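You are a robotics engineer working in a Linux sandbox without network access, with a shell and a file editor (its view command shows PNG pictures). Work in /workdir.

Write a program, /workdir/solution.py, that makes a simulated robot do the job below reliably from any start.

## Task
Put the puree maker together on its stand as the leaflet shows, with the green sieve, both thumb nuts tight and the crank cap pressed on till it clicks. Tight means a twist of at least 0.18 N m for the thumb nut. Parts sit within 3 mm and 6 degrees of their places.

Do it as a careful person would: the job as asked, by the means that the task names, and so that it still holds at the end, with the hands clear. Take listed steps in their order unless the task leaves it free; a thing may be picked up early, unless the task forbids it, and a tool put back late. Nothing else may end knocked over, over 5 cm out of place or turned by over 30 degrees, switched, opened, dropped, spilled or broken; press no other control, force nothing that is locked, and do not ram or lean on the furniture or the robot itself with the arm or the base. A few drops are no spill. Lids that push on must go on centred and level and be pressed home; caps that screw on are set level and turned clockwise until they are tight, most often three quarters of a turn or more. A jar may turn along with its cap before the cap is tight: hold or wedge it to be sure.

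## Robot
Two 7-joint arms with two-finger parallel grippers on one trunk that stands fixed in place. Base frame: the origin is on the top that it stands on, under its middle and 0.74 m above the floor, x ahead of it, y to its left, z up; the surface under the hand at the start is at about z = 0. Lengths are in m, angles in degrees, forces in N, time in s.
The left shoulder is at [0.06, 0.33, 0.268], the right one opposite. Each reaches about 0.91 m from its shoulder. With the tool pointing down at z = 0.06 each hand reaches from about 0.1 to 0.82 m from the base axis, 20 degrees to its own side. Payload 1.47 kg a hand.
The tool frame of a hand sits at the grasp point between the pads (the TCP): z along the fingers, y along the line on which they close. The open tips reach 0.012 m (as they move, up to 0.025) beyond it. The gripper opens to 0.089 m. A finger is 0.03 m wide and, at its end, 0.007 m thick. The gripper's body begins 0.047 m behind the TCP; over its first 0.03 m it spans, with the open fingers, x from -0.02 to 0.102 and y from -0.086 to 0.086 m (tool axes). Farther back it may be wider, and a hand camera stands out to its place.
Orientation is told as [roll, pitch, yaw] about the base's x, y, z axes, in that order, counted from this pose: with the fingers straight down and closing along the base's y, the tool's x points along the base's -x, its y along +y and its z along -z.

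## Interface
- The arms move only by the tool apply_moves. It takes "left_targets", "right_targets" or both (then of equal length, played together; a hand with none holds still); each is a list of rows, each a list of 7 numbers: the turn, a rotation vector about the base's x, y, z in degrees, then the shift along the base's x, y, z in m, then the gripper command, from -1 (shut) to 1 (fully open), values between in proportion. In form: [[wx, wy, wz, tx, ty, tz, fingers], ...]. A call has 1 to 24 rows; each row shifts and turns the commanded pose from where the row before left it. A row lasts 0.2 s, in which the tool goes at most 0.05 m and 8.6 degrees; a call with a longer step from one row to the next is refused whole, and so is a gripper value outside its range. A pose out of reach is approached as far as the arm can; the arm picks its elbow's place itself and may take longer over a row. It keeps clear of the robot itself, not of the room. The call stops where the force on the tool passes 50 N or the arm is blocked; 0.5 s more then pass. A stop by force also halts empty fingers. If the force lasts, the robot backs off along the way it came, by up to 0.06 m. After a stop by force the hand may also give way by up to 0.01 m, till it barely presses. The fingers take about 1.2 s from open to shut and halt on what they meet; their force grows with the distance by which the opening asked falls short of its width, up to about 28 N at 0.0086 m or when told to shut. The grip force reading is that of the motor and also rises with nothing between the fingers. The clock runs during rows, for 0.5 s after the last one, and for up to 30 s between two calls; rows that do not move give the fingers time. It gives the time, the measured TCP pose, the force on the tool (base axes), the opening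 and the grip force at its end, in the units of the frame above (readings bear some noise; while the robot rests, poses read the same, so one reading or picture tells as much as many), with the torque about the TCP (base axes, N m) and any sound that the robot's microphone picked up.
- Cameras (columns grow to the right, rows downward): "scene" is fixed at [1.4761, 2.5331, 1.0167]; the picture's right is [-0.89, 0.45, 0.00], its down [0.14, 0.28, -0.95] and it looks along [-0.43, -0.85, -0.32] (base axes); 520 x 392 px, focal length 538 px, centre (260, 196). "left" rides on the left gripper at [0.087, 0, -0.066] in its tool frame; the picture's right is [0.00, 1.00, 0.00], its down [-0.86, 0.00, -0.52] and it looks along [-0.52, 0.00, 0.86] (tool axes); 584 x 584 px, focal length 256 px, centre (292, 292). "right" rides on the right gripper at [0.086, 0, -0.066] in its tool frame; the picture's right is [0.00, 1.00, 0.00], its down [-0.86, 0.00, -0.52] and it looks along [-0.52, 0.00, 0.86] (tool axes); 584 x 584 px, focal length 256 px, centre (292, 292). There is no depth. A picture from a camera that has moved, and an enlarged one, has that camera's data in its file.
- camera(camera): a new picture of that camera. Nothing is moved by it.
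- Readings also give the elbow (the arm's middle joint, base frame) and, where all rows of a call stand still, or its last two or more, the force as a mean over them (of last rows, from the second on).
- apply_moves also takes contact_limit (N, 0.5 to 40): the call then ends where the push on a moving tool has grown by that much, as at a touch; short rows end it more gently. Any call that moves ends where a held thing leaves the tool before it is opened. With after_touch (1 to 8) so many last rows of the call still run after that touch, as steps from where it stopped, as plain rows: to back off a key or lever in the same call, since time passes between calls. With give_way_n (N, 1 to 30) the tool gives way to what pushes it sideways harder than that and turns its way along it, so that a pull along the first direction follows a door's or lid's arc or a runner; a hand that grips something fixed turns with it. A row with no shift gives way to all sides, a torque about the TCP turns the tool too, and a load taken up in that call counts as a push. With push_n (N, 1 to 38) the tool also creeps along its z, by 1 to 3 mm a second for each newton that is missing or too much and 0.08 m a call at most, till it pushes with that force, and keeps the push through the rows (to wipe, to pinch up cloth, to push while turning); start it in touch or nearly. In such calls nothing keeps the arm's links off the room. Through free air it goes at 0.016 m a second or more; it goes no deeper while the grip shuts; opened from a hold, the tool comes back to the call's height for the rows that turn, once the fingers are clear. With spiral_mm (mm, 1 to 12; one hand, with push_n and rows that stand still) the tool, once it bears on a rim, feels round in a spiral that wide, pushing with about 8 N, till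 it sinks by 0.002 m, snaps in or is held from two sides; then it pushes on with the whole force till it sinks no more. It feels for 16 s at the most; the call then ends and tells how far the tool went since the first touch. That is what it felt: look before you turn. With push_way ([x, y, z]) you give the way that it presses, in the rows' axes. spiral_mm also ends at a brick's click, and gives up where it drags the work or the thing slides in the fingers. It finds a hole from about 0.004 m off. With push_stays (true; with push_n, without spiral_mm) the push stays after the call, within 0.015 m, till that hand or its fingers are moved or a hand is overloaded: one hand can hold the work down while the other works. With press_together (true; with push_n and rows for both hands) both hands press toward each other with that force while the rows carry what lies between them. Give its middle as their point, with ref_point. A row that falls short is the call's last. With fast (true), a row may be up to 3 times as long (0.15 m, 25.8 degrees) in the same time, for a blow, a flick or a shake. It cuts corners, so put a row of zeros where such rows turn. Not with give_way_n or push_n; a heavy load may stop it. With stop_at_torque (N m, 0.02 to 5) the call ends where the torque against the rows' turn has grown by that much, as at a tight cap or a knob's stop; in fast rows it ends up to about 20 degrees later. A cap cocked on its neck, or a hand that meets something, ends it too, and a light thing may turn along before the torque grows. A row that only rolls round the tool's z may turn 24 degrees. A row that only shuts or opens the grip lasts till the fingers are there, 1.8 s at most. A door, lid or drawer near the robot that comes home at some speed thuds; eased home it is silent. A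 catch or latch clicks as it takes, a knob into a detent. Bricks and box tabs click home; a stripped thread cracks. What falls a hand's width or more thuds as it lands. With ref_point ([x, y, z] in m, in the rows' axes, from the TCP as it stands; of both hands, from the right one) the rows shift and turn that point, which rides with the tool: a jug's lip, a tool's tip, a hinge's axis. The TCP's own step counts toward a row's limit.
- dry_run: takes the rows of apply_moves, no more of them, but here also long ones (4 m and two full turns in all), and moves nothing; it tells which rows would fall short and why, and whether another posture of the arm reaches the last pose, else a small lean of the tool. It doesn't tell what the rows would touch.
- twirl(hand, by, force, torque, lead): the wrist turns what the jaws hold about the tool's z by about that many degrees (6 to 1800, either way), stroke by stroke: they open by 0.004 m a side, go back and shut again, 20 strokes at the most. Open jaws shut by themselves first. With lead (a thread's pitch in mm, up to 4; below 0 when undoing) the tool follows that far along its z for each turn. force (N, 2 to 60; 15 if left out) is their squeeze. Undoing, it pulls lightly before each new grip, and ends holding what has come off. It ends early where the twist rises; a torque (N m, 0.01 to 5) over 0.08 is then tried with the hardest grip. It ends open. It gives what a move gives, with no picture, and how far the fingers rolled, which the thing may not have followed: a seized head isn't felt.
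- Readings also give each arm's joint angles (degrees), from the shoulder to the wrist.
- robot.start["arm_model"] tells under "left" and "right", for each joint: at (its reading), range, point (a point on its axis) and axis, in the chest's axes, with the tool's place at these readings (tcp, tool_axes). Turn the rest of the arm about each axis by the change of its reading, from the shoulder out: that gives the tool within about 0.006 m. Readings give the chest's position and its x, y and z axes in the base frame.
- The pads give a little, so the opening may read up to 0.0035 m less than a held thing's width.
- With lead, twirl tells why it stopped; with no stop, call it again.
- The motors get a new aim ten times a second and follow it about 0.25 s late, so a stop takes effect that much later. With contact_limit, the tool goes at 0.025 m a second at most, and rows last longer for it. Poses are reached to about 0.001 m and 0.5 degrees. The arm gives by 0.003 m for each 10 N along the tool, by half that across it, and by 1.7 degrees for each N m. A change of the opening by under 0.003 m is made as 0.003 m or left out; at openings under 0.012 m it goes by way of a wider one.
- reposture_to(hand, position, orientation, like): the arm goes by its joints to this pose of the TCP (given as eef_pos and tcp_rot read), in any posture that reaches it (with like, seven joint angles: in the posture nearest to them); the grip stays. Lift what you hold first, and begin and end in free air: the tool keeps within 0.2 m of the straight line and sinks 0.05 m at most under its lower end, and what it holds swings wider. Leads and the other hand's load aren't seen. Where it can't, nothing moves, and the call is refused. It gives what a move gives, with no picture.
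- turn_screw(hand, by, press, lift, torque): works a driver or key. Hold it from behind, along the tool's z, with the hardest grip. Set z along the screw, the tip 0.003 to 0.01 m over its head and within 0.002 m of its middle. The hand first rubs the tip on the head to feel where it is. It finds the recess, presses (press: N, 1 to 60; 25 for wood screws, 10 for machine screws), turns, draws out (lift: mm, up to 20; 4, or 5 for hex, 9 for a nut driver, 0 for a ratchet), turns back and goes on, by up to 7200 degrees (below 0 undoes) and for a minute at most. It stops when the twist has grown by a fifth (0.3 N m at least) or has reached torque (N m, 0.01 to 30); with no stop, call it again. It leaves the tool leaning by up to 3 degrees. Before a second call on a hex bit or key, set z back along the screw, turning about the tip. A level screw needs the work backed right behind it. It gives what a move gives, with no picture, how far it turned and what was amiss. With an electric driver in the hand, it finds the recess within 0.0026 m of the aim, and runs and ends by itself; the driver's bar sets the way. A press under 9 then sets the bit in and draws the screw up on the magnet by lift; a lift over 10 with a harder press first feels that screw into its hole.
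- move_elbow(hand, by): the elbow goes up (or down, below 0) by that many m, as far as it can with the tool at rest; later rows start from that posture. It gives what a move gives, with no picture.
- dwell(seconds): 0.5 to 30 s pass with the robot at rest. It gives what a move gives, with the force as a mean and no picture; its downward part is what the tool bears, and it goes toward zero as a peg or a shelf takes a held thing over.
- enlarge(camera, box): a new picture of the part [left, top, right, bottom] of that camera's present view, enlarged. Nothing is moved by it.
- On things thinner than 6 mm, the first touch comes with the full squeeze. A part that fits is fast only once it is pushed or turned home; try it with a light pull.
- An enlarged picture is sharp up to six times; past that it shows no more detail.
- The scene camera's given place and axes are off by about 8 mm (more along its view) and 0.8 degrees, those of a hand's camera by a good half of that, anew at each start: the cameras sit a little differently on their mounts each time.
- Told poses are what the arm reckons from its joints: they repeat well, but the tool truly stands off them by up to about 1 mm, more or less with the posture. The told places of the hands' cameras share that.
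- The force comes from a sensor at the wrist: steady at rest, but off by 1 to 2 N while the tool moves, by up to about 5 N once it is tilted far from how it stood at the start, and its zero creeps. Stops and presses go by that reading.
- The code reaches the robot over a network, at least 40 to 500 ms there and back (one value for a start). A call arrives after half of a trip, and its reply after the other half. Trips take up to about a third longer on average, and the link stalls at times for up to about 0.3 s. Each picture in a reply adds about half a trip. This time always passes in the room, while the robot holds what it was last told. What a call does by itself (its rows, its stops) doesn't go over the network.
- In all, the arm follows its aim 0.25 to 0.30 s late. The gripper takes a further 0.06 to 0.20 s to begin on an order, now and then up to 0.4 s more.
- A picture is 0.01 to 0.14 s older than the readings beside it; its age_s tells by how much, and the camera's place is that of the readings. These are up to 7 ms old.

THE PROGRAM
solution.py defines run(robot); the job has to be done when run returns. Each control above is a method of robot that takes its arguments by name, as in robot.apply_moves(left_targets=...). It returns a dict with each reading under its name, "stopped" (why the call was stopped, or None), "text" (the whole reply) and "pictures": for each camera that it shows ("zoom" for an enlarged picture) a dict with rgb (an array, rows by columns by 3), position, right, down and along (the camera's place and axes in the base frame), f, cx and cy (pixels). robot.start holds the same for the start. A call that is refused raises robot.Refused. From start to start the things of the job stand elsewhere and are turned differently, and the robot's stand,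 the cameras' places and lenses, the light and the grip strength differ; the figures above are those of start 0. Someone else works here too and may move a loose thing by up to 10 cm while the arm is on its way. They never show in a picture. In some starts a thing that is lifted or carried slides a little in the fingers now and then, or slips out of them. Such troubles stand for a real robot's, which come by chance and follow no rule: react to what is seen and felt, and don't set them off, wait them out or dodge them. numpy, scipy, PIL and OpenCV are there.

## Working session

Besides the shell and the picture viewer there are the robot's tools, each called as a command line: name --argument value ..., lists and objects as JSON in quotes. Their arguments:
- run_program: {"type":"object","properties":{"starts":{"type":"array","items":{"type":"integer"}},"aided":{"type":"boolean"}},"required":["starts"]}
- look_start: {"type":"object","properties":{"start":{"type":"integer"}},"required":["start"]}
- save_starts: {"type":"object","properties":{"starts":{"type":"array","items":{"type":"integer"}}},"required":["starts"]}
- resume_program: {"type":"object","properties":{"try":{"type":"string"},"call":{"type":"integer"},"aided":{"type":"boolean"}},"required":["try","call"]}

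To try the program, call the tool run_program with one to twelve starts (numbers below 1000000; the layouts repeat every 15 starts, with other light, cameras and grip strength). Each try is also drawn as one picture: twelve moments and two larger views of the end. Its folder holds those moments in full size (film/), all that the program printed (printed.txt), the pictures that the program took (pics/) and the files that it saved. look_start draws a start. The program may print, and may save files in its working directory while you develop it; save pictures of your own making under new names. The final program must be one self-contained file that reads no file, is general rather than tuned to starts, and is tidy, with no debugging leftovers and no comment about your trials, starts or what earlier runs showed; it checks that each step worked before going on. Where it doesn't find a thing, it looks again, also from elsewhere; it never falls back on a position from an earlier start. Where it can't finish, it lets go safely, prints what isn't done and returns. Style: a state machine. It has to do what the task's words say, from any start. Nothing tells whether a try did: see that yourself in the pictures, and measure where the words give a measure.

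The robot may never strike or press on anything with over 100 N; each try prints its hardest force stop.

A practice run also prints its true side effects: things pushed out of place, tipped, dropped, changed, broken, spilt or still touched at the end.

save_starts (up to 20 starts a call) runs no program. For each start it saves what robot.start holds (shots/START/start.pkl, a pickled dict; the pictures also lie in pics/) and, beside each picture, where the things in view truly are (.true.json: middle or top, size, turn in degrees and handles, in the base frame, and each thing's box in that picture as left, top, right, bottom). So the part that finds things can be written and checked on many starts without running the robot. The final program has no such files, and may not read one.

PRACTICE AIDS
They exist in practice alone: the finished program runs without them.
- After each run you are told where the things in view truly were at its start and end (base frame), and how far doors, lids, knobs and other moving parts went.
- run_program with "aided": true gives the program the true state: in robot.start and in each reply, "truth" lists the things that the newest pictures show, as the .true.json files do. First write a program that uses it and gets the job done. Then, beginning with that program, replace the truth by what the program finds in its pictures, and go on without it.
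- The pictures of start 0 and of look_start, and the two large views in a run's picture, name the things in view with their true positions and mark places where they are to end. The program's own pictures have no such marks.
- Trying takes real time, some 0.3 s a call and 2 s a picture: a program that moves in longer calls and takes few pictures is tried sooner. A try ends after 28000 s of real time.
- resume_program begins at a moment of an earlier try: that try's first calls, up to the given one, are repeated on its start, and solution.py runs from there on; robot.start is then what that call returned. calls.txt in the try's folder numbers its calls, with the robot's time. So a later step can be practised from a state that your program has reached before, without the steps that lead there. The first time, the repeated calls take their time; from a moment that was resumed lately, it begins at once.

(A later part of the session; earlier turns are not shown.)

```bash
cd /workdir; cat src/d_view.py src/e_scene.py
```

```text
# ---------------------------------------------------------------- seeing

WOOD = np.array([147.0, 110.0, 74.5], np.float32)
CUBE = np.array([(x, y, z) for x in (0, 1) for y in (0, 1) for z in (0, 1)])
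BALL = np.concatenate([arc(np.cos(a), np.sin(a), rad(np.arange(0, 360, 30))) for a in rad([-60, -30, 0, 30, 60])])
NEARBY = 0.035
PLANAR = (0.01, 0.01, 1e-6, 1e-6, 1e-6, 0.3)
MAST = np.array([(0, 0, z, 0.045) for z in np.arange(0, 0.6, 0.04)])


def ramp(x, zero, one):
    return np.clip((x - zero) / (one - zero), 0, 1)


def tip_depth(width):
    """How far the fingertips reach beyond the TCP at an opening."""
    return np.interp(width, [0, 0.011, 0.027, 0.045, 0.068, 0.089], [0.0247, 0.0253, 0.0252, 0.0238, 0.0197, 0.0124])


def gripper_boxes(width):
    """The fingers and the body as boxes (lowest and highest corner) in the tool frame."""
    w, tip = width / 2, tip_depth(width)
    finger = np.array([[(-0.015, w, -0.05), (0.015, w + 0.007, tip)],
                       [(-0.015, w, -0.05), (0.015, w + 0.013, tip - 0.009)],
                       [(-0.017, w, -0.05), (0.017, w + 0.03, tip - 0.038)],
                       [(-0.02, w, -0.06), (0.02, w + 0.046, tip - 0.052)]])
    body = [[(-0.03, -0.052, -0.085), (0.03, 0.052, -0.047)]]
    return np.concatenate([finger, np.sort(finger * (1, -1, 1), 1), body])


def told_pose(picture):
    axes = np.c_[picture["right"], picture["down"], picture["along"]]
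    return Pose(picture["position"], Rotation.from_matrix(axes).as_matrix())


class View:
    """One picture of a hand camera, with the spheres (x, y, z, radius) that the arms filled then."""

    def __init__(self, picture, hand, limbs):
        self.told = told_pose(picture)
        self.f, self.centre = picture["f"], np.array([picture["cx"], picture["cy"]]) - 0.5
        self.raw = cv2.GaussianBlur(np.asarray(picture["rgb"], np.float32), (0, 0), 0.8)
        self.hand, self.tool, self.width, self.limbs = hand, hand.pose, hand.width, limbs

    @property
    def camera(self):
        return self.told @ self.hand.mount

    def pixels(self, local):
        return self.centre + self.f * local[..., :2] / np.maximum(local[..., 2:], 0.004)

    def project(self, points):
        return self.pixels(self.camera.inverse()(points))

    def sample(self, image, pixels):
        pixels = pixels.astype(np.float32)
        return cv2.remap(image, pixels[..., 0], pixels[..., 1], cv2.INTER_LINEAR)

    def cover(self, mask, points, margin=2):
        """Clear the mask where the convex hull of the points shows."""
        pixels = self.project(points).clip(-20000, 20000)
        hull = cv2.convexHull(np.round(pixels).astype(np.int32))
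        cv2.fillConvexPoly(mask, hull, 0)
        cv2.polylines(mask, [hull], True, 0, 2 * margin)

    def open_part(self):
        """A mask of the pixels that the gripper does not hide."""
        mask = np.ones(self.raw.shape[:2], np.float32)
        for low, high in gripper_boxes(self.width):
            self.cover(mask, self.tool(low + CUBE * (high - low)), 4)
        return mask

    def open_table(self):
        """A mask of the pixels that no part of the robot hides."""
        mask = self.open_part()
        mask[:2], mask[-2:], mask[:, :2], mask[:, -2:] = 0, 0, 0, 0
        for sphere in np.r_[self.limbs, MAST]:
            if self.camera.inverse()(sphere[:3])[2] > sphere[3] + 0.03:
                self.cover(mask, sphere[:3] + sphere[3] * BALL)
        return mask

    @cached_property
    def colours(self):
        """How much each pixel belongs to each class of colour."""
        rgb = self.raw * self.hand.gain
        log, light = np.log(rgb + 8), rgb.mean(2)
        a, b = log[..., 0] - log[..., 1], log[..., 2] - log[..., 1]
        found = {
            "yellow": ramp(b, -0.65, -0.9) * ramp(a, -0.2, -0.05),
            "red": ramp(a, 0.42, 0.6),
            "green": ramp(a, -0.1, -0.3) * ramp(b, -0.15, -0.23),
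            "mint": ramp(a, -0.11, -0.19) * ramp(b, -0.25, -0.17) * ramp(b, 0.1, 0.02) * ramp(light, 55, 75),
            "blue": ramp(b - a, 0.2, 0.4) * ramp(b, 0.05, 0.12)}
        plain = 1 - np.max(list(found.values()), 0)
        warm = ramp(a - b, 0.2, 0.45)
        found["dark"] = plain * np.maximum((1 - warm) * ramp(light, 105, 80), ramp(light, 55, 40))
        found["light"] = plain * (1 - warm) * ramp(light, 80, 105)
        found["wood"] = plain * warm * ramp(light, 40, 55)
        return found

    def edges(self, shape, local, reach, mask):
        """Search across the shape's visible edges, the shape standing at `local` in the camera frame.

        Gives the model points, the edge pixels, their normals, and where an edge was found.
        """
        points, normals = local(shape.points), shape.normals @ local.R.T
        facing = -(unit(points) * normals).sum(1)
        pixels = self.pixels(points)
        along = unit(self.pixels(points + 1e-4 * np.cross(local.R[:, 2], normals)) - pixels)
        across = along[:, ::-1] * (1, -1)
        across *= np.sign(((self.pixels(points + 1e-4 * normals) - pixels) * across).sum(1))[:, None]
        span = np.clip(reach * self.f / np.median(points[:, 2]), 3, 60)
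        steps = np.arange(-span - 1, span + 1.1, 0.5)
        usable = (shape.sides[:, 0] * facing > -0.03) & (self.sample(mask, pixels[None])[0] > 0.99)
        lines = pixels[:, None] + across[:, None] * steps[:, None]
        colours = sum(self.sample(self.raw, lines + k * along[:, None]) for k in (-1.5, 0, 1.5)) / 3
        profile = (colours * self.hand.gain * shape.tones[:, None]).sum(2)
        clear = self.sample(mask, lines) > 0.99
        drop = (profile[:, :-4] - profile[:, 4:]) * clear[:, :-4] * clear[:, 4:]
        steps, rows = steps[2:-2], np.arange(len(points))
        best = np.argmax(drop * np.exp(-0.5 * (steps / span) ** 2), 1).clip(1, len(steps) - 2)
        a, b, c = (drop[rows, best + k] for k in (-1, 0, 1))
        offset = steps[best] + 0.5 * np.clip((c - a) / np.maximum(2 * (2 * b - a - c), 1e-6), -1, 1)
        strong = b > np.minimum(5, 1.5 + 0.05 * colours.mean((1, 2)))
        return shape.points[usable], (pixels + across * offset[:, None])[usable], across[usable], strong[usable]


def fit(shape, views, place, spread, reaches):
    """Fit the parameters x of place(x, view), the shape's pose in that view's camera frame.

    They start at 0 with the given spread.  Gives them, and the share of the edges that agree.
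    """
    x, spread = np.zeros(len(spread)), np.array(spread)
    masks = [view.open_part() for view in views]
    for reach in reaches:
        found = [view.edges(shape, place(x, view), reach, mask) for view, mask in zip(views, masks)]
        strong = np.concatenate([edges[3] for edges in found])
        if strong.sum() < 10:
            return x, 0.0
        scale = np.concatenate([np.full(len(edges[0]), place(x, view).p[2] / view.f)
                                for view, edges in zip(views, found)])

        def misses(x):
            return scale * np.concatenate([((view.pixels(place(x, view)(points)) - at) * normals).sum(1)
                                           for view, (points, at, normals, _) in zip(views, found)])

        noise = np.maximum(0.5 * scale, 0.0001)
        for _ in range(4):
            miss = misses(x)
            slope = np.stack([(misses(x + 1e-3 * step) - miss) / 1e-3 for step in np.diag(spread)], 1)
            weight = strong / noise ** 2 / (1 + (miss / np.maximum(noise, reach / 4)) ** 2) ** 2
            weight *= 30 * len(views) / strong.sum()
            x = x - spread * np.linalg.solve(slope.T * weight @ slope + np.eye(len(x)),
                                             slope.T * weight @ miss + x / spread)
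    return x, np.mean(strong & (abs(misses(x)) < 3 * noise + 0.0001))


def nudge(x):
    """The pose given by a shift and a rotation vector."""
    return Pose(x[:3], rotmat(x[3:6]))


def locate(shape, views, guess, spread=PLANAR, reaches=(0.006, 0.003, 0.0015, 0.0007, 0.0005)):
    """A shape's pose near a guess, and the share of its edges that agree."""
    spread = np.array(spread) * (1, 1, 1, 1, 1, 1 if shape.repeat else 1e-6)
    found = []
    for start in (guess @ spin for spin in shape.spins):
        x, quality = fit(shape, views, lambda x, view: view.camera.inverse() @ start @ nudge(x), spread, reaches)
        found.append((start @ nudge(x), quality))
    return max(found, key=lambda item: item[1])


def match(shape, rests, views, masks, middle, half, cell=None):
    """The best score, pose and rest of a shape lying on the table within a square about a point.

    Only in a small square is it known from where the views see it, so that its sides count.
    """
    cell, middle = cell or shape.cell, middle * (1, 1, 0)
    steps = np.arange(-half - shape.radius - 0.03, half + shape.radius + 0.03, cell)
    grid = np.stack(np.broadcast_arrays(middle[0] + steps, middle[1] + steps[:, None], shape.level), -1)
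    plans = np.array([view.sample((view.colours[shape.colour] - view.colours["wood"]) * mask, view.project(grid))
                      for view, mask in zip(views, masks)])
    rows, columns = np.nonzero(plans.max(0) > 0.5)
    best = 0.0, Pose(), rests[0]
    if not len(rows):
        return best
    pad = int(shape.radius / cell) + 6
    part = np.s_[max(rows.min() - pad, 0):rows.max() + pad, max(columns.min() - pad, 0):columns.max() + pad]
    allowed = (abs(grid[part] - middle)[..., :2] <= half).all(2)
    eyes = [view.camera.p - middle if half <= NEARBY else 10 * UP for view in views]
    for rest in rests:
        for yaw in shape.yaws(rest, cell):
            pose = Pose.level(0, 0, 0, yaw) @ rest.pose
            scores = allowed * np.mean([
                cv2.filter2D(plan[part], -1, shape.template(pose, eye, cell), borderType=cv2.BORDER_CONSTANT)
                for plan, eye in zip(plans, eyes)], 0)
            if scores.max() > best[0]:
                best = scores.max(), pose.shifted(grid[part].reshape(-1, 3)[scores.argmax()] * (1, 1, 0)), rest
    return best


# ---------------------------------------------------------------- the table

def sheet(across, up):
    """Points in the plane of the leaflet, whose frame lies mid its lower edge with x to the back."""
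    across, up = (grid.ravel() for grid in np.meshgrid(across, up))
    return np.c_[0.155 * up, 0.21 * across, 0.265 * up]


LEAFLET_HULL = np.r_[sheet([-1, 1], [0, 1]), slab(0, 0.2, 0.21, 0.0)]
LEAFLET_CLOUD = np.r_[sheet(np.linspace(-1, 1, 22), np.linspace(0, 1, 18)), Solid(slab(0, 0.2, 0.21, 0.01)).border()[0]]


def find_leaflet(views, stand):
    """The pose of the leaflet, which faces the stand, and how well it fits."""
    maps = [(view.colours["light"] - view.colours["wood"]) * view.open_table() for view in views]

    def best(candidates, inset):
        span = np.linspace(0.05, 0.95, 6)
        inner = np.r_[sheet([inset - 1, 1 - inset], span), sheet(2 * span - 1, [inset, 1 - inset])]
        outer = np.r_[sheet([-inset - 1, 1 + inset], span), sheet(2 * span - 1, [-inset, 1 + inset])]
        points = np.r_[inner, outer * (1, 1, 0) + np.maximum(outer[:, 2:], 0) * UP]
        points = points @ np.swapaxes(turn(2, candidates[:, 2]), 1, 2) + candidates[:, None] * (1, 1, 0)
        seen = sum(view.sample(paper, view.project(points)) for view, paper in zip(views, maps))
        scores = (seen[:, :len(inner)] - seen[:, len(inner):]).mean(1)
        return candidates[scores.argmax()], scores.max()

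    way, distance, skew = (grid.ravel() for grid in np.meshgrid(
        rad(np.arange(0, 360, 6)), np.arange(0.12, 0.5, 0.03), rad(np.arange(-48, 49, 8))))
    found, score = best(np.c_[stand.p[:2] + distance[:, None] * np.c_[np.cos(way), np.sin(way)], way + skew], 0.15)
    around = np.stack(np.meshgrid(*[np.arange(-3, 4)] * 3), -1).reshape(-1, 3)
    for step in (0.008, 0.003):
        found, _ = best(found + around * (step, step, 3 * step), 10 * step)
    return Pose.level(*found[:2], 0, found[2]), score


@dataclass(eq=False)
class Thing:
    """A thing, where it is, and how it lies there; its rest is None while that is in doubt."""
    name: str
    shape: Shape
    rest: Rest
    pose: Pose = None
    mounted: bool = False
    false_spots: list = field(default_factory=list)

    @property
    def hulls(self):
        return [self.pose(solid.corners) for solid in self.shape.solids]

    @property
    def cloud(self):
        return self.pose(self.shape.corners if self.pose.tilt > 0.5 else self.shape.cloud)

    @property
    def middle(self):
        return self.pose(self.rest.pose.inverse().p) if self.rest else self.cloud.mean(0)


class Scene:
    """What is known of the things on the table."""

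    def __init__(self, feet):
        self.leaflet, self.feet = None, feet
        self.columns = np.concatenate([disc(radius, z, *foot, sides=40) for z in np.arange(0.02, 0.2, 0.03)
                                       for foot, radius in [((0, 0), 0.038)] + [(foot, 0.072) for foot in feet]])
        self.things = [Thing(name, shape, shape.rests[0]) for name, shape in (
            ("stand", STAND), ("crock", CROCK), ("hopper", HOPPER), ("bowl", BOWL), ("green sieve", SIEVE),
            ("red sieve", COARSE_SIEVE), ("bridge bar", BAR), ("paddle", PADDLE), ("crank", CRANK),
            ("first thumb nut", NUT), ("second thumb nut", NUT), ("crank cap", CAP))]
        self.stand = self.things[0]
        self.stand.mounted = True

    def __getitem__(self, name):
        return next(thing for thing in self.things if thing.name == name)

    def search(self, thing, views, masks, middle=None, half=0.6, least=0.6):
        """Where a thing shows best in the views, or None; by default anywhere below the cameras."""
        shape, found = thing.shape, []
        rests = [thing.rest] if thing.rest else shape.rests
        for view, mask in zip(views, masks):
            mask = mask.copy()
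            for spot in thing.false_spots:
                view.cover(mask, spot)
            score, pose, rest = match(shape, rests, [view], [mask], view.camera.p if middle is None else middle, half)
            if score > 0.45 and half > NEARBY:
                score, pose, rest = match(shape, rests, [view], [mask], pose(rest.pose.inverse().p), NEARBY)
            found.append((score, pose, rest, view))
        score, pose, rest, view = max(found, key=lambda item: item[0])
        if score < least:
            return None
        refined, quality = (pose, 0) if rest.tip else locate(shape, [view], pose)
        return refined if quality > 0.5 else pose

    def find_stand(self, views):
        """Find the stand and the leaflet, whose side of it is its back; False unless both show."""
        pose = self.search(self.stand, views, [view.open_table() for view in views])
        if pose is None:
            return False
        self.leaflet, score = find_leaflet(views, pose)
        note("leaflet", score)
        self.stand.pose = pose @ Pose.level(0, 0, 0, np.pi * (pose.inverse()(self.leaflet.p)[1] < 0))
        return score > 2

    def update(self, views):
        """Find the things on the table: where they were, else close by, else anywhere; large ones first.

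        Gives those that have turned up or moved.
        """
        masks, moved = [view.open_table() for view in views], []

        def cover(hulls):
            for (view, mask), hull in product(zip(views, masks), hulls):
                view.cover(mask, hull)

        def shows(thing):
            return max(view.sample(mask, view.project(thing.cloud[None])).mean() for view, mask in zip(views, masks))

        cover([self.leaflet(LEAFLET_HULL)] + [hull for thing in self.things if thing.mounted for hull in thing.hulls])
        pending = [thing for thing in self.things if not thing.mounted]
        for half in (0.015, 0.13, None):
            for thing in [thing for thing in pending if (thing.pose is None) == (half is None)]:
                before, shape = thing.pose, thing.shape
                if before is None:
                    found = self.search(thing, views, masks)
                else:
                    found = self.search(thing, views, masks, thing.middle, half, 0.6 if shows(thing) > 0.9 else 0.8)
                if found is None:
                    continue
                if before and found.tilt < 0.5:
                    spin = wrap(found.yaw - before.yaw, shape.repeat) if shape.repeat else 0
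                    found = Pose.level(*found.p, before.yaw + spin)
                if before is None or norm(found(shape.cloud) - before(shape.cloud)).max() > 0.012:
                    moved.append(thing)
                thing.pose = found
                pending.remove(thing)
                cover(thing.hulls)
        return moved

    def obstacles(self, but=None):
        """Points on the tops of all things but one."""
        clouds = [thing.cloud for thing in self.things if thing.pose and thing is not but]
        return np.concatenate(clouds + [self.leaflet(LEAFLET_CLOUD), self.columns])

    def free_spots(self, thing, count):
        """Poses at the best few places on the table with room all round for a thing and the hand."""
        known = np.array([*self.feet, self.leaflet.p[:2], *(other.pose.p[:2] for other in self.things if other.pose)])
        spots = np.stack(np.meshgrid(np.arange(0, 0.7, 0.02), np.arange(-0.7, 0.7, 0.02)), -1).reshape(-1, 2)
        spots = spots[Delaunay(known).find_simplex(spots) >= 0]
        points = np.r_[self.obstacles(but=thing), self.stand.pose.at_height(0.07)(HOPPER.cloud)]
        need = np.maximum(thing.shape.radius + 0.025, np.where(points[:, 2] > 0.06, 0.09, 0.05))
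        room = (norm(spots[:, None] - points[:, :2]) - need).min(1)
        reach = np.min([abs(norm(spots - foot) - 0.38) for foot in self.feet], 0)
        merit = 4 * np.minimum(room, 0.03) - reach - 0.3 * norm(spots - self.stand.pose.p[:2])
        chosen = []
        for spot in spots[np.argsort(-merit)][room[np.argsort(-merit)] > -0.015]:
            if len(chosen) < count and all(norm(spot - other) > 0.05 for other in chosen):
                chosen.append(spot)
        return [Pose.level(*spot, 0, yaw) for spot in chosen for yaw in rad(np.arange(0, 360, 45))]
```

```bash
cd /workdir; cat src/g_plan.py src/b_kin.py
```

```text
# ---------------------------------------------------------------- planning

ALOFT, HOVER, LIFT, BACK_OFF = 0.36, 0.09, 0.03, 0.06
ROUND = tuple(range(0, 360, 15))
LIKENESS = (1, 1, 1, 1, 1, 1, 0.3)  # How much each joint counts when postures are compared.
BULK = np.array([[(0.03, -0.016, 0), (0.103, 0.016, -0.053)],
                 [(-0.056, -0.045, 0), (0.0, 0.045, -0.078)],
                 [(-0.05, -0.055, 0), (0.05, 0.055, -0.15)]])


@dataclass
class Grasp:
    """The tool's pose in a part's frame, the width that the fingers read there, and a cost."""
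    tool: Pose
    width: float
    cost: float

    @property
    def opening(self):
        return self.width + 0.018


def rim_grasps(radius, z, slope, ways, leans=(0,)):
    """Grasps on a sloping wall, with the fingertips at that radius and height."""
    wall = Pose((radius, 0, z), turn(1, rad(slope)))
    return [Grasp(Pose(R=turn(2, rad(way))) @ wall @ Pose(R=turn(0, rad(lean)))
                  @ tool_at(tip_depth(0.005) * UP, rad(side)), 0.005, abs(lean) / 10)
            for way in ways for side in (90, -90) for lean in leans]


def pinch_grasps(width, z, yaws, offsets=(0,), leans=(0,)):
    """Grasps from above with the fingertips at height z, leaning about the closing line."""
    return [Grasp(Pose((x, 0, z + 0.015 * abs(np.sin(rad(lean)))), turn(2, rad(yaw)) @ turn(1, rad(lean)))
                  @ tool_at(tip_depth(width) * UP, 0), width, abs(lean) / 10)
            for yaw in yaws for x in offsets for lean in leans]


def fallen_grasps(rest, waist, leans):
    """Grasps that close along the line about which a part has tipped over, the pads just clear of the table."""
    x, z, width = waist
    grip = rest.pose((x, 0, z))
    return [Grasp(rest.pose.inverse() @ Pose(grip, turn(1, lean)) @ tool_at((
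        min(0, (grip[2] - 0.0015 - 0.005 * np.cos(lean)) / max(np.sin(lean), 0.01) - 0.015), 0,
        tip_depth(width) - 0.005), yaw), width, 0) for lean, yaw in rad(leans)]


@dataclass
class Step:
    """How one part is taken and where it belongs.

    x, z and yaws (degrees) give its place on the stand.  It can first touch at the height `entry`
    above that place, and slides down by itself to the height `rest`.
    The spare grasps only serve to take it out of a tight spot; a step without yaws does only that.
    If it has fallen over it is taken by its waist: x, z and width.
    """
    name: str
    x: float
    z: float
    yaws: tuple
    entry: float
    rest: float
    grasps: list
    spare: list
    waist: tuple = None

    def places(self, stand):
        return [stand @ Pose.level(self.x, 0, self.z, yaw) for yaw in rad(self.yaws)]


LEANS = (-24, -13, 13, 24)
ANY_LEAN = (0, *LEANS)
TURNING, SHIFTING = ((30, 180), (60, 0)), ((0, 0), (0, 180))  # Lean and yaw of the grasps on a fallen part.
FLATS = np.arange(16) * 22.5
BETWEEN_EARS, BESIDE_EARS = (75, 90, 105, 255, 270, 285), (45, 60, 120, 135, 225, 240, 300, 315)
STEPS = [
    Step("bowl", 0, 0.012, ROUND, 0.008, 0,
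         rim_grasps(0.0458, 0.034, 9, ROUND), rim_grasps(0.0458, 0.034, 9, ROUND, (-18, 18))),
    Step("hopper", 0, 0.0675, (0, 180), 0.032, 0,
         rim_grasps(0.054, 0.0345, 29, BETWEEN_EARS), rim_grasps(0.054, 0.0345, 29, BESIDE_EARS)),
    Step("green sieve", 0, 0.0705, ROUND, 0.014, 0, pinch_grasps(0.013, 0.005, ROUND, leans=ANY_LEAN), []),
    Step("paddle", 0, 0.0735, (0, 120, 240), 0.016, 0,
         pinch_grasps(0.011, 0.036, ROUND, leans=ANY_LEAN), [], (0, 0.058, 0.011)),
    Step("bridge bar", 0, 0.1175, (0, 180), 0.045, 0,
         pinch_grasps(0.016, 0.0015, (0, 180), (-0.031, 0.031)),
         pinch_grasps(0.016, 0.0015, (0, 180), (-0.031, 0.031), LEANS)
         + pinch_grasps(0.016, 0.0015, (0, 180), (-0.055, 0.055), ANY_LEAN)),
    *(Step(which + " thumb nut", x, 0.1255, ROUND, 0.018, 0.0075,
           pinch_grasps(0.0275, 0.004, FLATS), pinch_grasps(0.0275, 0.004, FLATS, leans=LEANS), (0, 0.009, 0.0275))
      for which, x in zip(("first", "second"), ENDS)),
    Step("crank", 0, 0.1375, (-60,), 0.025, 0,
         pinch_grasps(0.0245, 0.002, (0, 180)),
         pinch_grasps(0.0245, 0.002, (0, 180), leans=LEANS) + pinch_grasps(0.02, 0.018, ROUND, (0.052,), ANY_LEAN),
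         (0.052, 0.031, 0.02)),
    Step("crank cap", 0, 0.1495, ROUND, 0.013, 0.005,
         pinch_grasps(0.023, 0.004, ROUND), pinch_grasps(0.023, 0.004, ROUND, leans=LEANS), (0, 0.009, 0.023))]


def clearance(tool, width, points):
    """The least distance from the hand, and all that lies behind it, to points it could touch."""
    boxes = np.concatenate([gripper_boxes(width), BULK])
    boxes[:, 0, 2] = -0.3
    lowest = tool(boxes[0, 1] * (CUBE * (2, 2, 0) - (1, 1, -1)))[:, 2].min()
    points = points[(points[:, 2] > lowest - 0.001) & (norm(points[:, :2] - tool.p[:2]) < 0.25)]
    if tool.R[2, 2] > -np.cos(rad(27)):  # Leaning so far, it can meet things below their tops.
        points = np.concatenate([points * (1, 1, share) for share in (1, 0.75, 0.5, 0.25)])
    local = tool.inverse()(points)[:, None]
    return norm(np.maximum(0, np.maximum(boxes[:, 0] - local, local - boxes[:, 1]))).min(initial=0.1)


def crowding(tool, width, points):
    """A cost for little room round the hand, infinite where it would not fit."""
    room = clearance(tool, width, points)
    return np.inf if room < 0.003 else 16 * max(0, 1 - room / 0.018) ** 3


def hidden(thing, eye, points):
    """The share of a thing that others, given by points on their tops, hide from an eye."""
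    targets = thing.cloud[::len(thing.cloud) // 10, None]
    points = points[(points[:, 2] > 0.03) & (norm(points[:, :2] - thing.middle[:2]) < 0.15)]
    offsets, rays = points - targets, eye - targets
    along = (offsets * rays)[..., :2].sum(2) / norm(rays[..., :2]) ** 2
    nearest = np.minimum(along, offsets[..., 2] / rays[..., 2]).clip(0)
    return np.mean((norm((offsets - nearest[..., None] * rays)[..., :2]) < 0.005).any(1))


def posture_for(hand, pose, like=None):
    """The best joint angles for a pose and their cost; near the given ones, if any."""
    arm = hand.arm
    q = arm.postures(pose)
    q = q[abs(q[:, 4]) < rad(100)]
    if not len(q):
        return None, np.inf
    elbow, wrist = arm.forward(q)[:2]
    cost = arm.strain(q) + 30 * np.maximum(0, 0.33 - elbow[:, 2])
    limbs = np.r_[np.linspace(elbow, wrist, 6), np.linspace(wrist, pose((0, 0, -0.25)), 3)][..., :2]
    for column, radius in (((0, 0), 0.08), (arm.shoulder[:2] * (1, -1), 0.13)):
        cost += 10 * np.maximum(0, 1 - (norm(limbs - column).min(0) - radius) / 0.05) ** 2
    wrist_line = pose(np.linspace(-0.06, -0.3, 9)[:, None] * UP)
    cost += 10 * ramp(norm(wrist_line - arm.shoulder * (1, -1, 1)).min(), 0.195, 0.17) ** 2
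    if like is not None:
        cost += (np.maximum(0, abs(q - like) - rad([15, 60, 15, 70, 30, 60, 20])) ** 2).sum(1) * 4
    return q[cost.argmin()], cost.min()


def aloft(hand, pose):
    """A pose high above the given one, drawn in or out to where the arm is at ease."""
    out = (pose.p - hand.arm.shoulder) * (1, 1, 0)
    return pose.shifted(unit(out) * min(0, 0.6 - norm(out))).at_height(ALOFT)


def backed(tool, distance):
    return tool.shifted(-distance * tool.R[:, 2])


@dataclass
class Plan:
    """A hand, its grasp, the part's goal (aside, or on the stand), and the postures on the way."""
    cost: float
    hand: Hand
    grasp: Grasp
    goal: Pose
    aside: bool
    pick: np.ndarray
    place: np.ndarray
    stage: np.ndarray = None


class Planner:
    """Finds the best way to bring a part to its place, or else a step nearer to it."""

    def __init__(self, step, scene, hands):
        self.step, self.scene, self.hands, self.thing = step, scene, hands, scene[step.name]
        self.points, self.known = scene.obstacles(but=self.thing), {}

    def best(self):
        """The best plan, or None."""
        if self.thing.rest.tip:
            return self.first_of(self.rightings())
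        step = self.step
        direct = [plan for hand in self.hands
                  for plan in self.plans(hand, step.grasps, [(place, 0) for place in step.places(hand.stand)], False)]
        if easy := self.first_of(plan for plan in direct if plan.cost < 7):
            return easy
        spots = [(spot, 5) for spot in self.scene.free_spots(self.thing, 6)]
        return self.first_of(chain(direct, *(self.plans(hand, step.grasps + step.spare, spots) for hand in self.hands)))

    def first_of(self, plans):
        """The cheapest of the plans whose grasp can be reached from high above."""
        for plan in sorted(plans, key=lambda plan: plan.cost):
            hover = backed(self.thing.pose @ plan.grasp.tool, HOVER)
            stage = aloft(plan.hand, hover)
            plan.stage, cost = posture_for(plan.hand, stage, plan.pick)
            if cost < 20 and all(clearance(hover.toward(stage, share), plan.grasp.opening, self.points) > 0.003
                                 for share in np.linspace(0, 1, 8)):
                return plan
        return None

    def rate(self, hand, part, grasp, rise):
        """The posture for a grasp on the part in some pose, and its cost."""
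        tool = part @ grasp.tool
        key = (hand.side, *np.round(tool.p, 3), *np.round(tool.R, 2).ravel())
            room = crowding(tool, grasp.opening, self.points)
            q, cost = posture_for(hand, tool) if room < np.inf else (None, np.inf)
            if q is not None:
                cost += room + posture_for(hand, backed(tool, HOVER).shifted(rise * UP), q)[1] / 2
                cost += sum(5 * ramp(deg(abs(q - other) * LIKENESS).max(), 40, 10) for other in hand.shunned)
                forearm = hand.arm.limbs(q)[13:-3] if self.thing.rest.tip else ()
                if any(norm(self.points - sphere[:3]).min() < sphere[3] + 0.06 for sphere in forearm):
                    cost = np.inf
            self.known[key] = q, cost

    def picks(self, hand, grasps):
        for grasp in grasps:
            q, cost = self.rate(hand, self.thing.pose, grasp, 0.08)
            if cost < np.inf:
                eye = backed(self.thing.pose @ grasp.tool, HOVER)(hand.lens.p)
                yield cost + grasp.cost + 12 * hidden(self.thing, eye, self.points), q, grasp

    def plans(self, hand, grasps, goals, aside=True):
        """Plans with the best of the grasps, for goals given with the cost of what is left to do from there."""
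        for pick_cost, pick, grasp in sorted(self.picks(hand, grasps), key=lambda item: item[0])[:8 if aside else 40]:
            for goal, cost in goals:
                place, place_cost = self.rate(hand, goal, grasp, 0)
                if cost + place_cost < np.inf:
                    cost += pick_cost + place_cost + 0.15 * abs(place - pick).sum()
                    yield Plan(cost, hand, grasp, goal, aside, pick, place)

    def rightings(self):
        """Plans that turn a fallen part back by a right angle, or lay it where that is easier."""
        rest, waist, spots = self.thing.rest, self.step.waist, self.scene.free_spots(self.thing, 12)
        rolls = [Pose(R=turn(2, roll)) for roll in rad(FLATS if rest.tip == 180 else [0])]
        for back, leans in ((90, TURNING), (0, SHIFTING)):
            after = self.thing.shape.rest(rest.tip - back, rest.roll)
            then = list(product(self.hands, fallen_grasps(after, waist, TURNING))) if after.tip > 70 else ()
            goals = [spot @ after.pose for spot in spots]
            more = [min((6 + self.rate(hand, goal, grasp, 0.08)[1] for hand, grasp in then), default=0)
                    + 6 * (after.tip == 180) for goal in goals]
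            for hand, grasp, roll in product(self.hands, fallen_grasps(rest, waist, leans), rolls):
                drops = [goal.shifted((0.015 if back else 0) * UP) @ roll.inverse() for goal in goals]
                yield from self.plans(hand, [replace(grasp, tool=roll @ grasp.tool)], list(zip(drops, more)))


def early_steps(scene, hands):
    """Steps that set aside the parts which, even if a little nearer to the stand, would get hard to take."""
    def cost(step, scene):
        plan = Planner(step, scene, hands).best()
        return plan.cost if plan else 100

    later, steps = copy(scene), []
    later.things = [copy(thing) for thing in scene.things]
    for step in STEPS:
        aside, thing = replace(step, yaws=()), later[step.name]
        if thing.pose:
            thing.pose = thing.pose.shifted(0.008 * unit(scene.stand.pose.p - thing.pose.p))
            if (delayed := cost(step, later)) > 9 and cost(aside, scene) < delayed - 1.5:
                steps.append(aside)
        thing.pose = step.places(scene.stand.pose)[0]
    return steps


def carry_paths(plan, start, end, held, shape, points):
    """Ways for the tool from above start to above end that keep hand and part clear, low ones first."""
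    shares, levels = np.linspace(0, 1, 49), np.arange(LIFT, 0.33, 0.02)
    _, _, swept, frames = plan.hand.arm.forward(plan.pick + shares[:, None] * (plan.place - plan.pick))
    swing = np.unwrap([Pose(R=frame @ frames[0].T).yaw for frame in frames])[-1]
    swing += wrap(Pose(R=end.R @ start.R.T).yaw - swing)
    line = start.p + shares[:, None] * (end.p - start.p)
    bow = swept - swept[0] - shares[:, None] * (swept[-1] - swept[0])
    under = start.p[2] - (start @ held).p[2]
    trees = [cKDTree(points[points[:, 2] > level - 0.02, :2]) for level in levels]

    def least_height(tool):
        margin = min(0.02, *(0.008 + 0.3 * norm((tool.p - other.p)[:2]) for other in (start, end)))
        part = (tool @ held)(shape.cloud)[:, :2]
        return next((z for z, tree in zip(levels + under, trees) if tree.query(part)[0].min() > margin
                     and clearance(tool.at_height(z), plan.grasp.width, points) > margin), ALOFT)

    ways = []
    for way, turns in product((line + bow, line), (shares, ramp(shares, 0.4, 1), ramp(shares, 0, 0.6))):
        tools = [Pose(p, turn(2, swing * share) @ start.R) for p, share in zip(way, turns)]
        need = np.array([least_height(tool) for tool in tools])
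        need[[0, -1]] = np.maximum(need[[0, -1]], (start.p[2], end.p[2]))
        need = np.array([need[max(i - 4, 0):i + 5].max() for i in range(0, len(tools), 4)])
        ways.append((np.minimum(np.maximum.accumulate(need), np.maximum.accumulate(need[::-1])[::-1]), tools[::4]))
    ways.sort(key=lambda way: round(way[0].mean() + way[0].max(), 2))
    for floor, (heights, tools) in product((0, 0.14, 0.24), ways):
        yield [tool.at_height(max(z, floor)) for tool, z in zip(tools, heights)]


def viewpoints(thing, scene, hands):
    """Hands and postures for a slanting look at a thing from up to three sides."""
    points, choices = scene.obstacles(but=thing), []
    for hand, way, spin in product(hands, rad(ROUND[::2]), rad([0, -40, 40])):
        tool = tool_at((*thing.middle[:2] - 0.14 * np.array([np.cos(way), np.sin(way)]), ALOFT), way + spin)
        q, cost = posture_for(hand, tool)
        if cost < 10:
            choices.append((cost + abs(spin) + 30 * hidden(thing, tool(hand.lens.p), points), way, hand, q))
    chosen = []
    for _, way, hand, q in sorted(choices, key=lambda choice: choice[0]):
        if len(chosen) < 3 and all(abs(wrap(way - other[0])) > rad(80) for other in chosen):
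            chosen.append((way, hand, q))
    return sorted(((hand, q) for _, hand, q in chosen), key=lambda choice: choice[0].side)


# ---------------------------------------------------------------- kinematics

HAND_CORNERS = np.array([(0, 0.05, 0.025), (0, -0.05, 0.025), (0.103, 0, -0.053), (-0.056, 0, -0.078),
                         (0, 0.09, -0.04), (0, -0.09, -0.04)])


class Arm:
    """Forward and closed-form inverse kinematics, with all joints counted about +z or +y."""

    def __init__(self, model, chest):
        points, axes = np.array(model["point"]), unit(np.array(model["axis"]))
        tcp, frame = np.array(model["tcp"]), np.array(model["tool_axes"]).T
        for i, reading in enumerate(rad(model["at"])):
            back = rotmat(-reading * axes[i])
            points[i + 1:] = (points[i + 1:] - points[i]) @ back.T + points[i]
            axes[i + 1:] = axes[i + 1:] @ back.T
            tcp, frame = back @ (tcp - points[i]) + points[i], back @ frame
        self.sign = np.sign(axes.sum(1))
        self.low, self.high = np.sort(rad(model["range"]) * self.sign[:, None]).T
        self.shoulder = points[0] + chest
        self.upper, self.fore, self.hand = (
            link * (1, 0, 1) for link in (points[3] - points[0], points[4] - points[3], tcp - points[4]))
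        self.flange = np.round(frame)

    def forward(self, q):
        """Elbow, wrist and TCP positions and the tool's rotation."""
        q = np.asarray(q)
        m = turn(2, q[..., 0]) @ turn(1, q[..., 1]) @ turn(2, q[..., 2])
        elbow = self.shoulder + m @ self.upper
        m = m @ turn(1, q[..., 3])
        wrist = elbow + m @ self.fore
        m = m @ turn(2, q[..., 4]) @ turn(1, q[..., 5])
        return elbow, wrist, wrist + m @ self.hand, m @ turn(2, q[..., 6]) @ self.flange

    def tool(self, q):
        return Pose(*self.forward(q)[2:])

    def lowest(self, q):
        """The height of the lowest point of the arm beyond its shoulder, over all the given postures."""
        elbow, wrist, tcp, frame = self.forward(q)
        hand = tcp[..., 2, None] + frame[..., 2, :] @ HAND_CORNERS.T
        return min(hand.min(), elbow[..., 2].min() - 0.06, wrist[..., 2].min() - 0.06)

    def limbs(self, q):
        """Spheres (x, y, z, radius) along the arm, from its foot to the gripper's body."""
        elbow, wrist, tcp, frame = self.forward(q)
        joints = [self.shoulder * (1, 1, 0), self.shoulder, elbow, wrist, tcp - 0.25 * frame[:, 2],
                  tcp - 0.11 * frame[:, 2]]
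        return np.concatenate([np.c_[np.linspace(a, b, n), np.full(n, r)] for a, b, n, r in zip(
            joints, joints[1:], (7, 7, 8, 2, 4), (0.065, 0.065, 0.055, 0.05, 0.05))])

    def postures(self, pose):
        """The joint angles that reach a pose, sampled over the last joint's range."""
        q7 = rad(np.arange(-170, 171, 5.0))
        m6 = pose.R @ self.flange.T @ turn(2, -q7)
        wrist, hinge = pose.p - self.shoulder - m6 @ self.hand, m6[..., 1]
        a, b = norm(self.upper), norm(self.fore)
        bend = (norm(wrist) ** 2 - a * a - b * b) / (2 * a * b)
        q4 = (np.arccos(bend.clip(-1, 1)) + np.arctan2(self.upper[0], self.upper[2])
              - np.arctan2(self.fore[0], self.fore[2]))
        elbow = turn(1, q4)
        line, forearm = unit(self.upper + elbow @ self.fore), elbow[..., 2]
        along = (line * forearm).sum(1)
        across = forearm - along[:, None] * line
        local = np.stack([line, unit(across), np.cross(line, unit(across))], -2)
        wrist = unit(wrist)
        lean = (wrist * hinge).sum(1)
        side = hinge - lean[:, None] * wrist
        swivel = -along * lean / np.maximum(norm(across) * norm(side), 1e-9)
        possible = (abs(bend) < 1) & (abs(swivel) < 1)
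        rest = np.sqrt((1 - swivel ** 2).clip(0))[:, None] * np.cross(wrist, unit(side))
        found = []
        for branch in (1, -1):
            out = swivel[:, None] * unit(side) + branch * rest
            m3 = np.stack([wrist, out, np.cross(wrist, out)], -1) @ local
            n = np.swapaxes(m3 @ elbow, 1, 2) @ m6
            q5, q6 = np.arctan2(-n[:, 0, 1], n[:, 1, 1]), np.arctan2(-n[:, 2, 0], n[:, 2, 2])
            for s in (1, -1):
                q = np.c_[np.arctan2(s * m3[:, 1, 2], s * m3[:, 0, 2]), s * np.arccos(m3[:, 2, 2].clip(-1, 1)),
                          np.arctan2(s * m3[:, 2, 1], -s * m3[:, 2, 0]), q4, q5, q6, q7]
                found.append(q[possible & ((q > self.low) & (q < self.high)).all(1)])
        return np.concatenate(found)

    def strain(self, q):
        """A cost that grows near the joints' ends, with a stretched arm and with the elbow's swivel."""
        room = np.minimum(q - self.low, self.high - q)
        near_end = (np.maximum(0, 1 - room / rad([25, 35, 25, 14, 12, 15, 35])) ** 2).sum(-1)
        stretched = np.maximum(0, 1 - (q[..., 3] - rad(22)) / rad(35)) ** 2
        swivel = np.sin(q[..., 4]) ** 2 + 0.3 * q[..., 2] ** 2
        return 4 * near_end + 4 * stretched + swivel
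```

```bash
cd /workdir; cat lg.sh ed.py t_dev.py t_miss.py; ls runs | tail -30 | tr '\n' ' '; python3 o25.py 021,024 HOPPER | head -50; python3 o25.py 021,024 BOWL | head -40
```

```text
#!/bin/bash
# lg.sh run [from-pattern]
f=runs/${1/_/_start}/log.txt
sed -n "/${2:-cal right}/,\$p" $f | sed 's/stopped in row [0-9]* (\w* hand)://; s/; the commanded pose is now the measured one//; s/(1 is at the shoulder)//; s/it sank and bears again, or is held from two sides/sank/; s/ tool went since the first touch//' | awk '/\* dry/{n++; if(n>2) next} !/\* dry/{n=0} {print}' | cut -c1-${3:-210}
import re
def sub(f,a,b):
    f='src/'+f+'.py'; s=open(f).read(); assert s.count(a)==1,(f,s.count(a),a); open(f,'w').write(s.replace(a,b))
def body(name,new,f='h_job'):
    f='src/'+f+'.py'; s=open(f).read()
    m=re.search(r'(?ms)^    def %s\(self.*?(?=^\n(    def|    @|    #|\n(def|class|#|@) ?)|\Z)'%name,s); open(f,'w').write(s[:m.start()]+new.lstrip('\n')+s[m.end():])
def func(f,name,new):
    f='src/'+f+'.py'; s=open(f).read()
    m=re.search(r'(?ms)^def %s\(.*?(?=^\n\n\S|\Z)'%name,s); open(f,'w').write(s[:m.start()]+new.lstrip('\n')+s[m.end():])
import pickle as _pk, os as _os
_LOG=open('log.txt','w'); _N=[0]; _JOB=[None]; _T=[0]
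def _fmt(a):
    if isinstance(a,np.ndarray): return '['+' '.join(_fmt(x) for x in a.ravel().tolist())+']'
    if isinstance(a,(float,np.floating)): return f'{a:.4f}' if 0<abs(a)<0.1 and abs(a*1e4-round(a*1e4))<1e-6 else f'{a:.1f}' if abs(a)>1 else f'{a:.2f}'
    if isinstance(a,(list,tuple)): return '('+', '.join(_fmt(x) for x in a)+')'
    return str(a)
def note(*a):
    a=['touched' if isinstance(x,str) and 'as much as was asked' in x else x for x in a]
    print(f'{_T[0]:.0f}s c{_C[0]} v{_N[0]}',*[_fmt(x) for x in a],file=_LOG,flush=True)
_C=[0]
class _Proxy:
    def __init__(s,r): s._r=r; s.start=r.start; s.Refused=r.Refused; s.truth=None
    def __getattr__(s,n):
        f=getattr(s._r,n)
        def g(**k):
            _C[0]+=1
            try: r=f(**k)
            except s.Refused as e: note('REFUSED',n,str(e)[:200]); raise
            if 't' in r: _T[0]=r['t']
            if 'truth' in r: s.truth=r['truth']
            if r.get('pictures'): s.pic=next(iter(r['pictures'].values()))
            extra={k:v for k,v in r.items() if not k.startswith(('left_','right_','chest','stopped')) and 'joints allow' not in k and 'stops so far' not in k and 'hardest press' not in k and 'times; it' not in k and k not in('t','text','stopped','pictures','truth','taken')}
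            if n not in('dry_run',) and (extra or (r.get('stopped') and 'as much as was asked' not in r['stopped'])): note('   *',n,(r.get('stopped') or '')[:140],str(extra)[:260])
            if n=='dry_run' and 'short' in r['text']: note('   * dry',r['text'][:160])
            return r
        return g
_look=Hand.look
def _look2(self,points=None,margin=0.008):
    v=_look(self,points,margin); _N[0]+=1; j=_JOB[0]
    _os.makedirs('v',exist_ok=True); pic=dict(self.robot.pic); cv2.imwrite(f'v/{_N[0]:03d}.png',pic.pop('rgb')[...,::-1])
    P=lambda p:None if p is None else (p.p,p.R)
    import sys; fn=[sys._getframe(i).f_code.co_name for i in(1,2)]
    _pk.dump(dict(pic=pic,side=self.side,tool=P(self.pose),width=self.width,limbs=v.limbs,mount=P(self.mount),gain=self.gain,stand=P(self.stand),truth=self.robot.truth,fn=fn,
        step=j.todo[0].name if j.todo else None,held=P(j.held),things={t.name:(P(t.pose),0) for t in j.scene.things},leaflet=P(j.scene.leaflet),goal=P(j.plan.goal) if j.plan else None),open(f'v/{_N[0]:03d}.pkl','wb'))
    return v
Hand.look=_look2
def run(robot):
    _JOB[0]=Job(_Proxy(robot))
    _JOB[0].run(); note('end')
_seat=Job.seat; _missed=set(); _rng2=np.random.default_rng(int(_os.getpid()))
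def _seat2(j):
    h=j.hand
    if j.plan.aside or j.step.name in _missed: return _seat(j)
    _missed.add(j.step.name); j.measure_held(); a=_rng2.uniform(0,7)
    off={'bowl':.006,'green sieve':.005}.get(j.step.name,.0025)
    tool=(j.plan.goal@j.held.inverse()).shifted(off*np.array([np.cos(a),np.sin(a),0]))
    h.move(tool.shifted((j.entry+.01)*UP),step=.02); h.touch(tool.shifted(j.step.rest*UP),3)
    note('MISS',j.step.name,(h.pose.p-tool.p)*1e3)
    if j.thing.shape in(NUT,CAP): h.set_opening(j.plan.grasp.opening); return j.lost
    return j.release
Job.seat=_seat2
_rel=Job.release
def _rel2(j):
    h=j.hand
    if j.thing.shape is NUT and not j.plan.aside:
        h.set_opening(0); h.call('dwell',seconds=.5); t0=h.reply[h.side+'_ft_torque'][2]; out=[]; y0=h.pose.yaw
        way=-1 if j.step.name.startswith('first') else 1
        for i in range(14):
            h.play([[0,0,way*(1 if i<8 else 2),0,0,0,-1]]+[[0,0,0,0,0,0,-1]]*2); tq=h.reply[h.side+'_ft_torque'][2]-t0
            out.append(f'{deg(wrap(h.pose.yaw-y0)):.1f}:{tq:.2f}')
            if abs(tq)>.4: break
        note('TWIST',way,' '.join(out))
        if way>0: h.call('twirl',hand=h.side,by=360,force=15,torque=NUT_TORQUE,lead=THREAD_PITCH_MM)
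    return _rel(j)
Job.release=_rel2
021_start56 021_start57 022_start10 022_start13 022_start7 022_start9 023_start100 023_start101 023_start102 023_start103 023_start104 023_start105 023_start106 023_start107 023_start108 023_start109 023_start110 023_start111 024_start105 024_start112 024_start113 024_start114 024_start115 024_start116 024_start117 024_start118 024_start119 024_start120 024_start121 024_start122 021_45  L0  l way -91 cam-1 q0.75 n4 touch[ 0.4  0.3 -0.1] 
024_105 L0  l way-104 cam-1 q0.57 n22 touch[ 0.3  0.3 -1.5] 
024_120 L0  l way-105 cam-1 q0.55 n22 touch[ 0.2 -0.6 -0.6] 
021_46  L1  l way -75 cam+1 q0.79 n4 touch[-0.2  0.2 -0.6] 
021_47  L2  l way  76 cam+1 q0.67 n22 touch[ 0.6 -0.3 -0.9] 
021_49  L4  l way-105 cam-1 q0.78 n4 touch[-0.1  0.2 -0.7] 
021_50  L5  l way  75 cam+1 q0.80 n4 touch[-0.2 -0.5 -0.4] 
021_51  L6  l way-105 cam-1 q0.77 n4 touch[-0.3  0.3 -0.6] 
021_52  L7  l way -76 cam-1 q0.88 n4 touch[ 0.8  0.6 -1. ] 
024_112 L7  l way -75 cam-1 q0.83 n4 touch[-0.3  0.7 -0.2] 
021_53  L8  l way -89 cam+1 q0.85 n4 touch[ 0.   0.3 -0.5] 
024_115 L10 r way 107 cam-1 q0.65 n22 touch[ 0.1  0.2 -0.7] 
021_41  L11 l way  74 cam+1 q0.76 n4 touch[-1.  -0.7 -1.3] 
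021_56  L11 l way  74 cam+1 q0.62 n22 touch[ 0.1 -1.  -0.8] 
024_116 L11 l way  75 cam+1 q0.76 n4 touch[ 0.2 -0.3 -1.3] 
024_117 L12 r way -89 cam-1 q0.60 n22 touch[0.  1.1 0.9] 
024_118 L13 l way-105 cam+1 q0.91 n4 touch[-0.1  0.7 -0.2] 
024_119 L14 l way  75 cam+1 q0.60 n22 touch[-0.2 -0.6 -2.3] 
021_46  L1  l way -76 cam-1 q0.71 n22 touch[-0.3  0.5 24.1] sp[-2.4  1.6 -0.7]
021_46  L1  r way -87 cam+1 q0.70 n22 touch[-1.1  0.1 27.2] sp[-0.9  0.2 21.6]
021_46  L1  r way -90 cam-1 q0.72 n4 touch[ 1.5  1.8 31.7] sp[ 0.1 -1.2  9.2]
024_121 L1  r way -91 cam-1 q0.75 n4 touch[-0.8 -2.2 28. ] sp[  0.2  -0.5 -10.2]
024_122 L2  l way  78 cam+1 q0.70 n4 touch[-0.9 -1.4 25.6] sp[-1.  -1.3  3.1]
024_122 L2  l way  79 cam-1 q0.78 n22 touch[ 0.5  0.  30.2] sp[ 0.8  6.4 -7.6]
021_52  L7  r way -87 cam+1 q0.74 n4 touch[-1.4  0.2 26.6] sp[-1.7 -0.3  5.3]
024_112 L7  r way -89 cam+1 q0.79 n4 touch[-1.5 -0.4 29.4] sp[-2.5  0.9  5.8]
024_113 L8  l way -89 cam+1 q0.87 n4 touch[-0.6  1.1 27.9] sp[-0.9  1.  -9.1]
021_54  L9  l way  75 cam+1 q0.35 n22 touch[-0.7  0.8 21.8] sp[-0.2  2.3 12.2]
021_54  L9  r way-108 cam-1 q0.44 n22 touch[ 1.4 -0.  22.9] sp[  1.5  -0.2 -10.8]
021_54  L9  r way-110 cam+1 q0.72 n22 touch[ 2.3  0.1 14.9] sp[  1.4  -3.  -21.2]
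024_114 L9  l way  74 cam+1 q0.51 n22 touch[-0.  -1.  22.2] sp[ -0.1  -1.2 -12.2]
024_114 L9  r way-104 cam+1 q0.72 n4 touch[-0.7  1.2 30.2] sp[-1.5  0.3  7.3]
021_57  L12 r way -92 cam-1 q0.81 n4 touch[ 2.5  1.1 29. ] sp[ 3.   2.3 -3.5]
024_117 L12 r way -89 cam+1 q0.74 n4 touch[-0.6 -0.6 27.8] sp[-1.2  0.2  5.2]
021_45  L0  l way -13 cam+1 q0.90 n2 touch[-0.2 -0.3  0.1] 
024_105 L0  l way -13 cam+1 q1.00 n2 touch[-0.4 -0.  -0.4] 
024_120 L0  l way -13 cam+1 q1.00 n2 touch[-0.1 -0.  -0.2] 
021_46  L1  r way  72 cam+1 q0.84 n8 touch[-0.6 -0.9 -0.5] 
024_121 L1  r way  75 cam+1 q1.00 n2 touch[0.3 0.6 0.1] 
021_47  L2  l way  32 cam-1 q0.96 n2 touch[-0.3 -0.1 -0.5] 
021_49  L4  r way  29 cam+1 q1.00 n2 touch[ 0.5  0.9 -0.3] 
021_50  L5  l way  75 cam+1 q0.97 n2 touch[ 0.3 -0.1 -0.1] 
021_51  L6  l way-119 cam+1 q0.90 n2 touch[-0.2 -0.5 -0.5] 
021_52  L7  l way  43 cam+1 q0.88 n2 touch[-0.9  0.3  0.1] 
021_53  L8  l way-120 cam+1 q0.96 n2 touch[-0.5  0.2 -0.4] 
024_113 L8  l way-119 cam+1 q0.90 n2 touch[-0.5  0.1  0.1] 
021_54  L9  l way   0 cam+1 q0.97 n2 touch[1.1 0.2 0. ] 
024_114 L9  l way  -0 cam+1 q1.00 n2 touch[ 0.4  0.2 -0.1] 
024_115 L10 l way   0 cam+1 q1.00 n2 touch[-0.5  0.4 -0.6] 
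021_41  L11 r way 106 cam-1 q0.89 n2 touch[ 0.2  0.1 -0.4] 
021_56  L11 r way 122 cam+1 q0.93 n2 touch[ 1.1 -0.5 -0.1] 
024_116 L11 r way 102 cam+1 q0.90 n2 touch[-0.3  0.7 -1.4] 
021_57  L12 r way  17 cam+1 q0.96 n2 touch[-1.  -0.  -0.5] 
024_118 L13 l way -74 cam+1 q1.00 n2 touch[-0.5  0.  -0.5] 
024_119 L14 l way   1 cam+1 q1.00 n2 touch[ 0.3  0.3 -0.4] 
024_122 L2  l way  30 cam-1 q0.96 n2 touch[0.4 0.1 5.4] sp[ 0.5  3.1 -1. ]
024_112 L7  l way  43 cam+1 q1.00 n2 touch[ 0.3 -0.6  5.5] sp[-1.2  2.3 -0.8]
024_117 L12 l way  -2 cam+1 q0.92 n2 touch[-0.1  0.1  5. ] sp[-1.7  0.6 -0.9]
```

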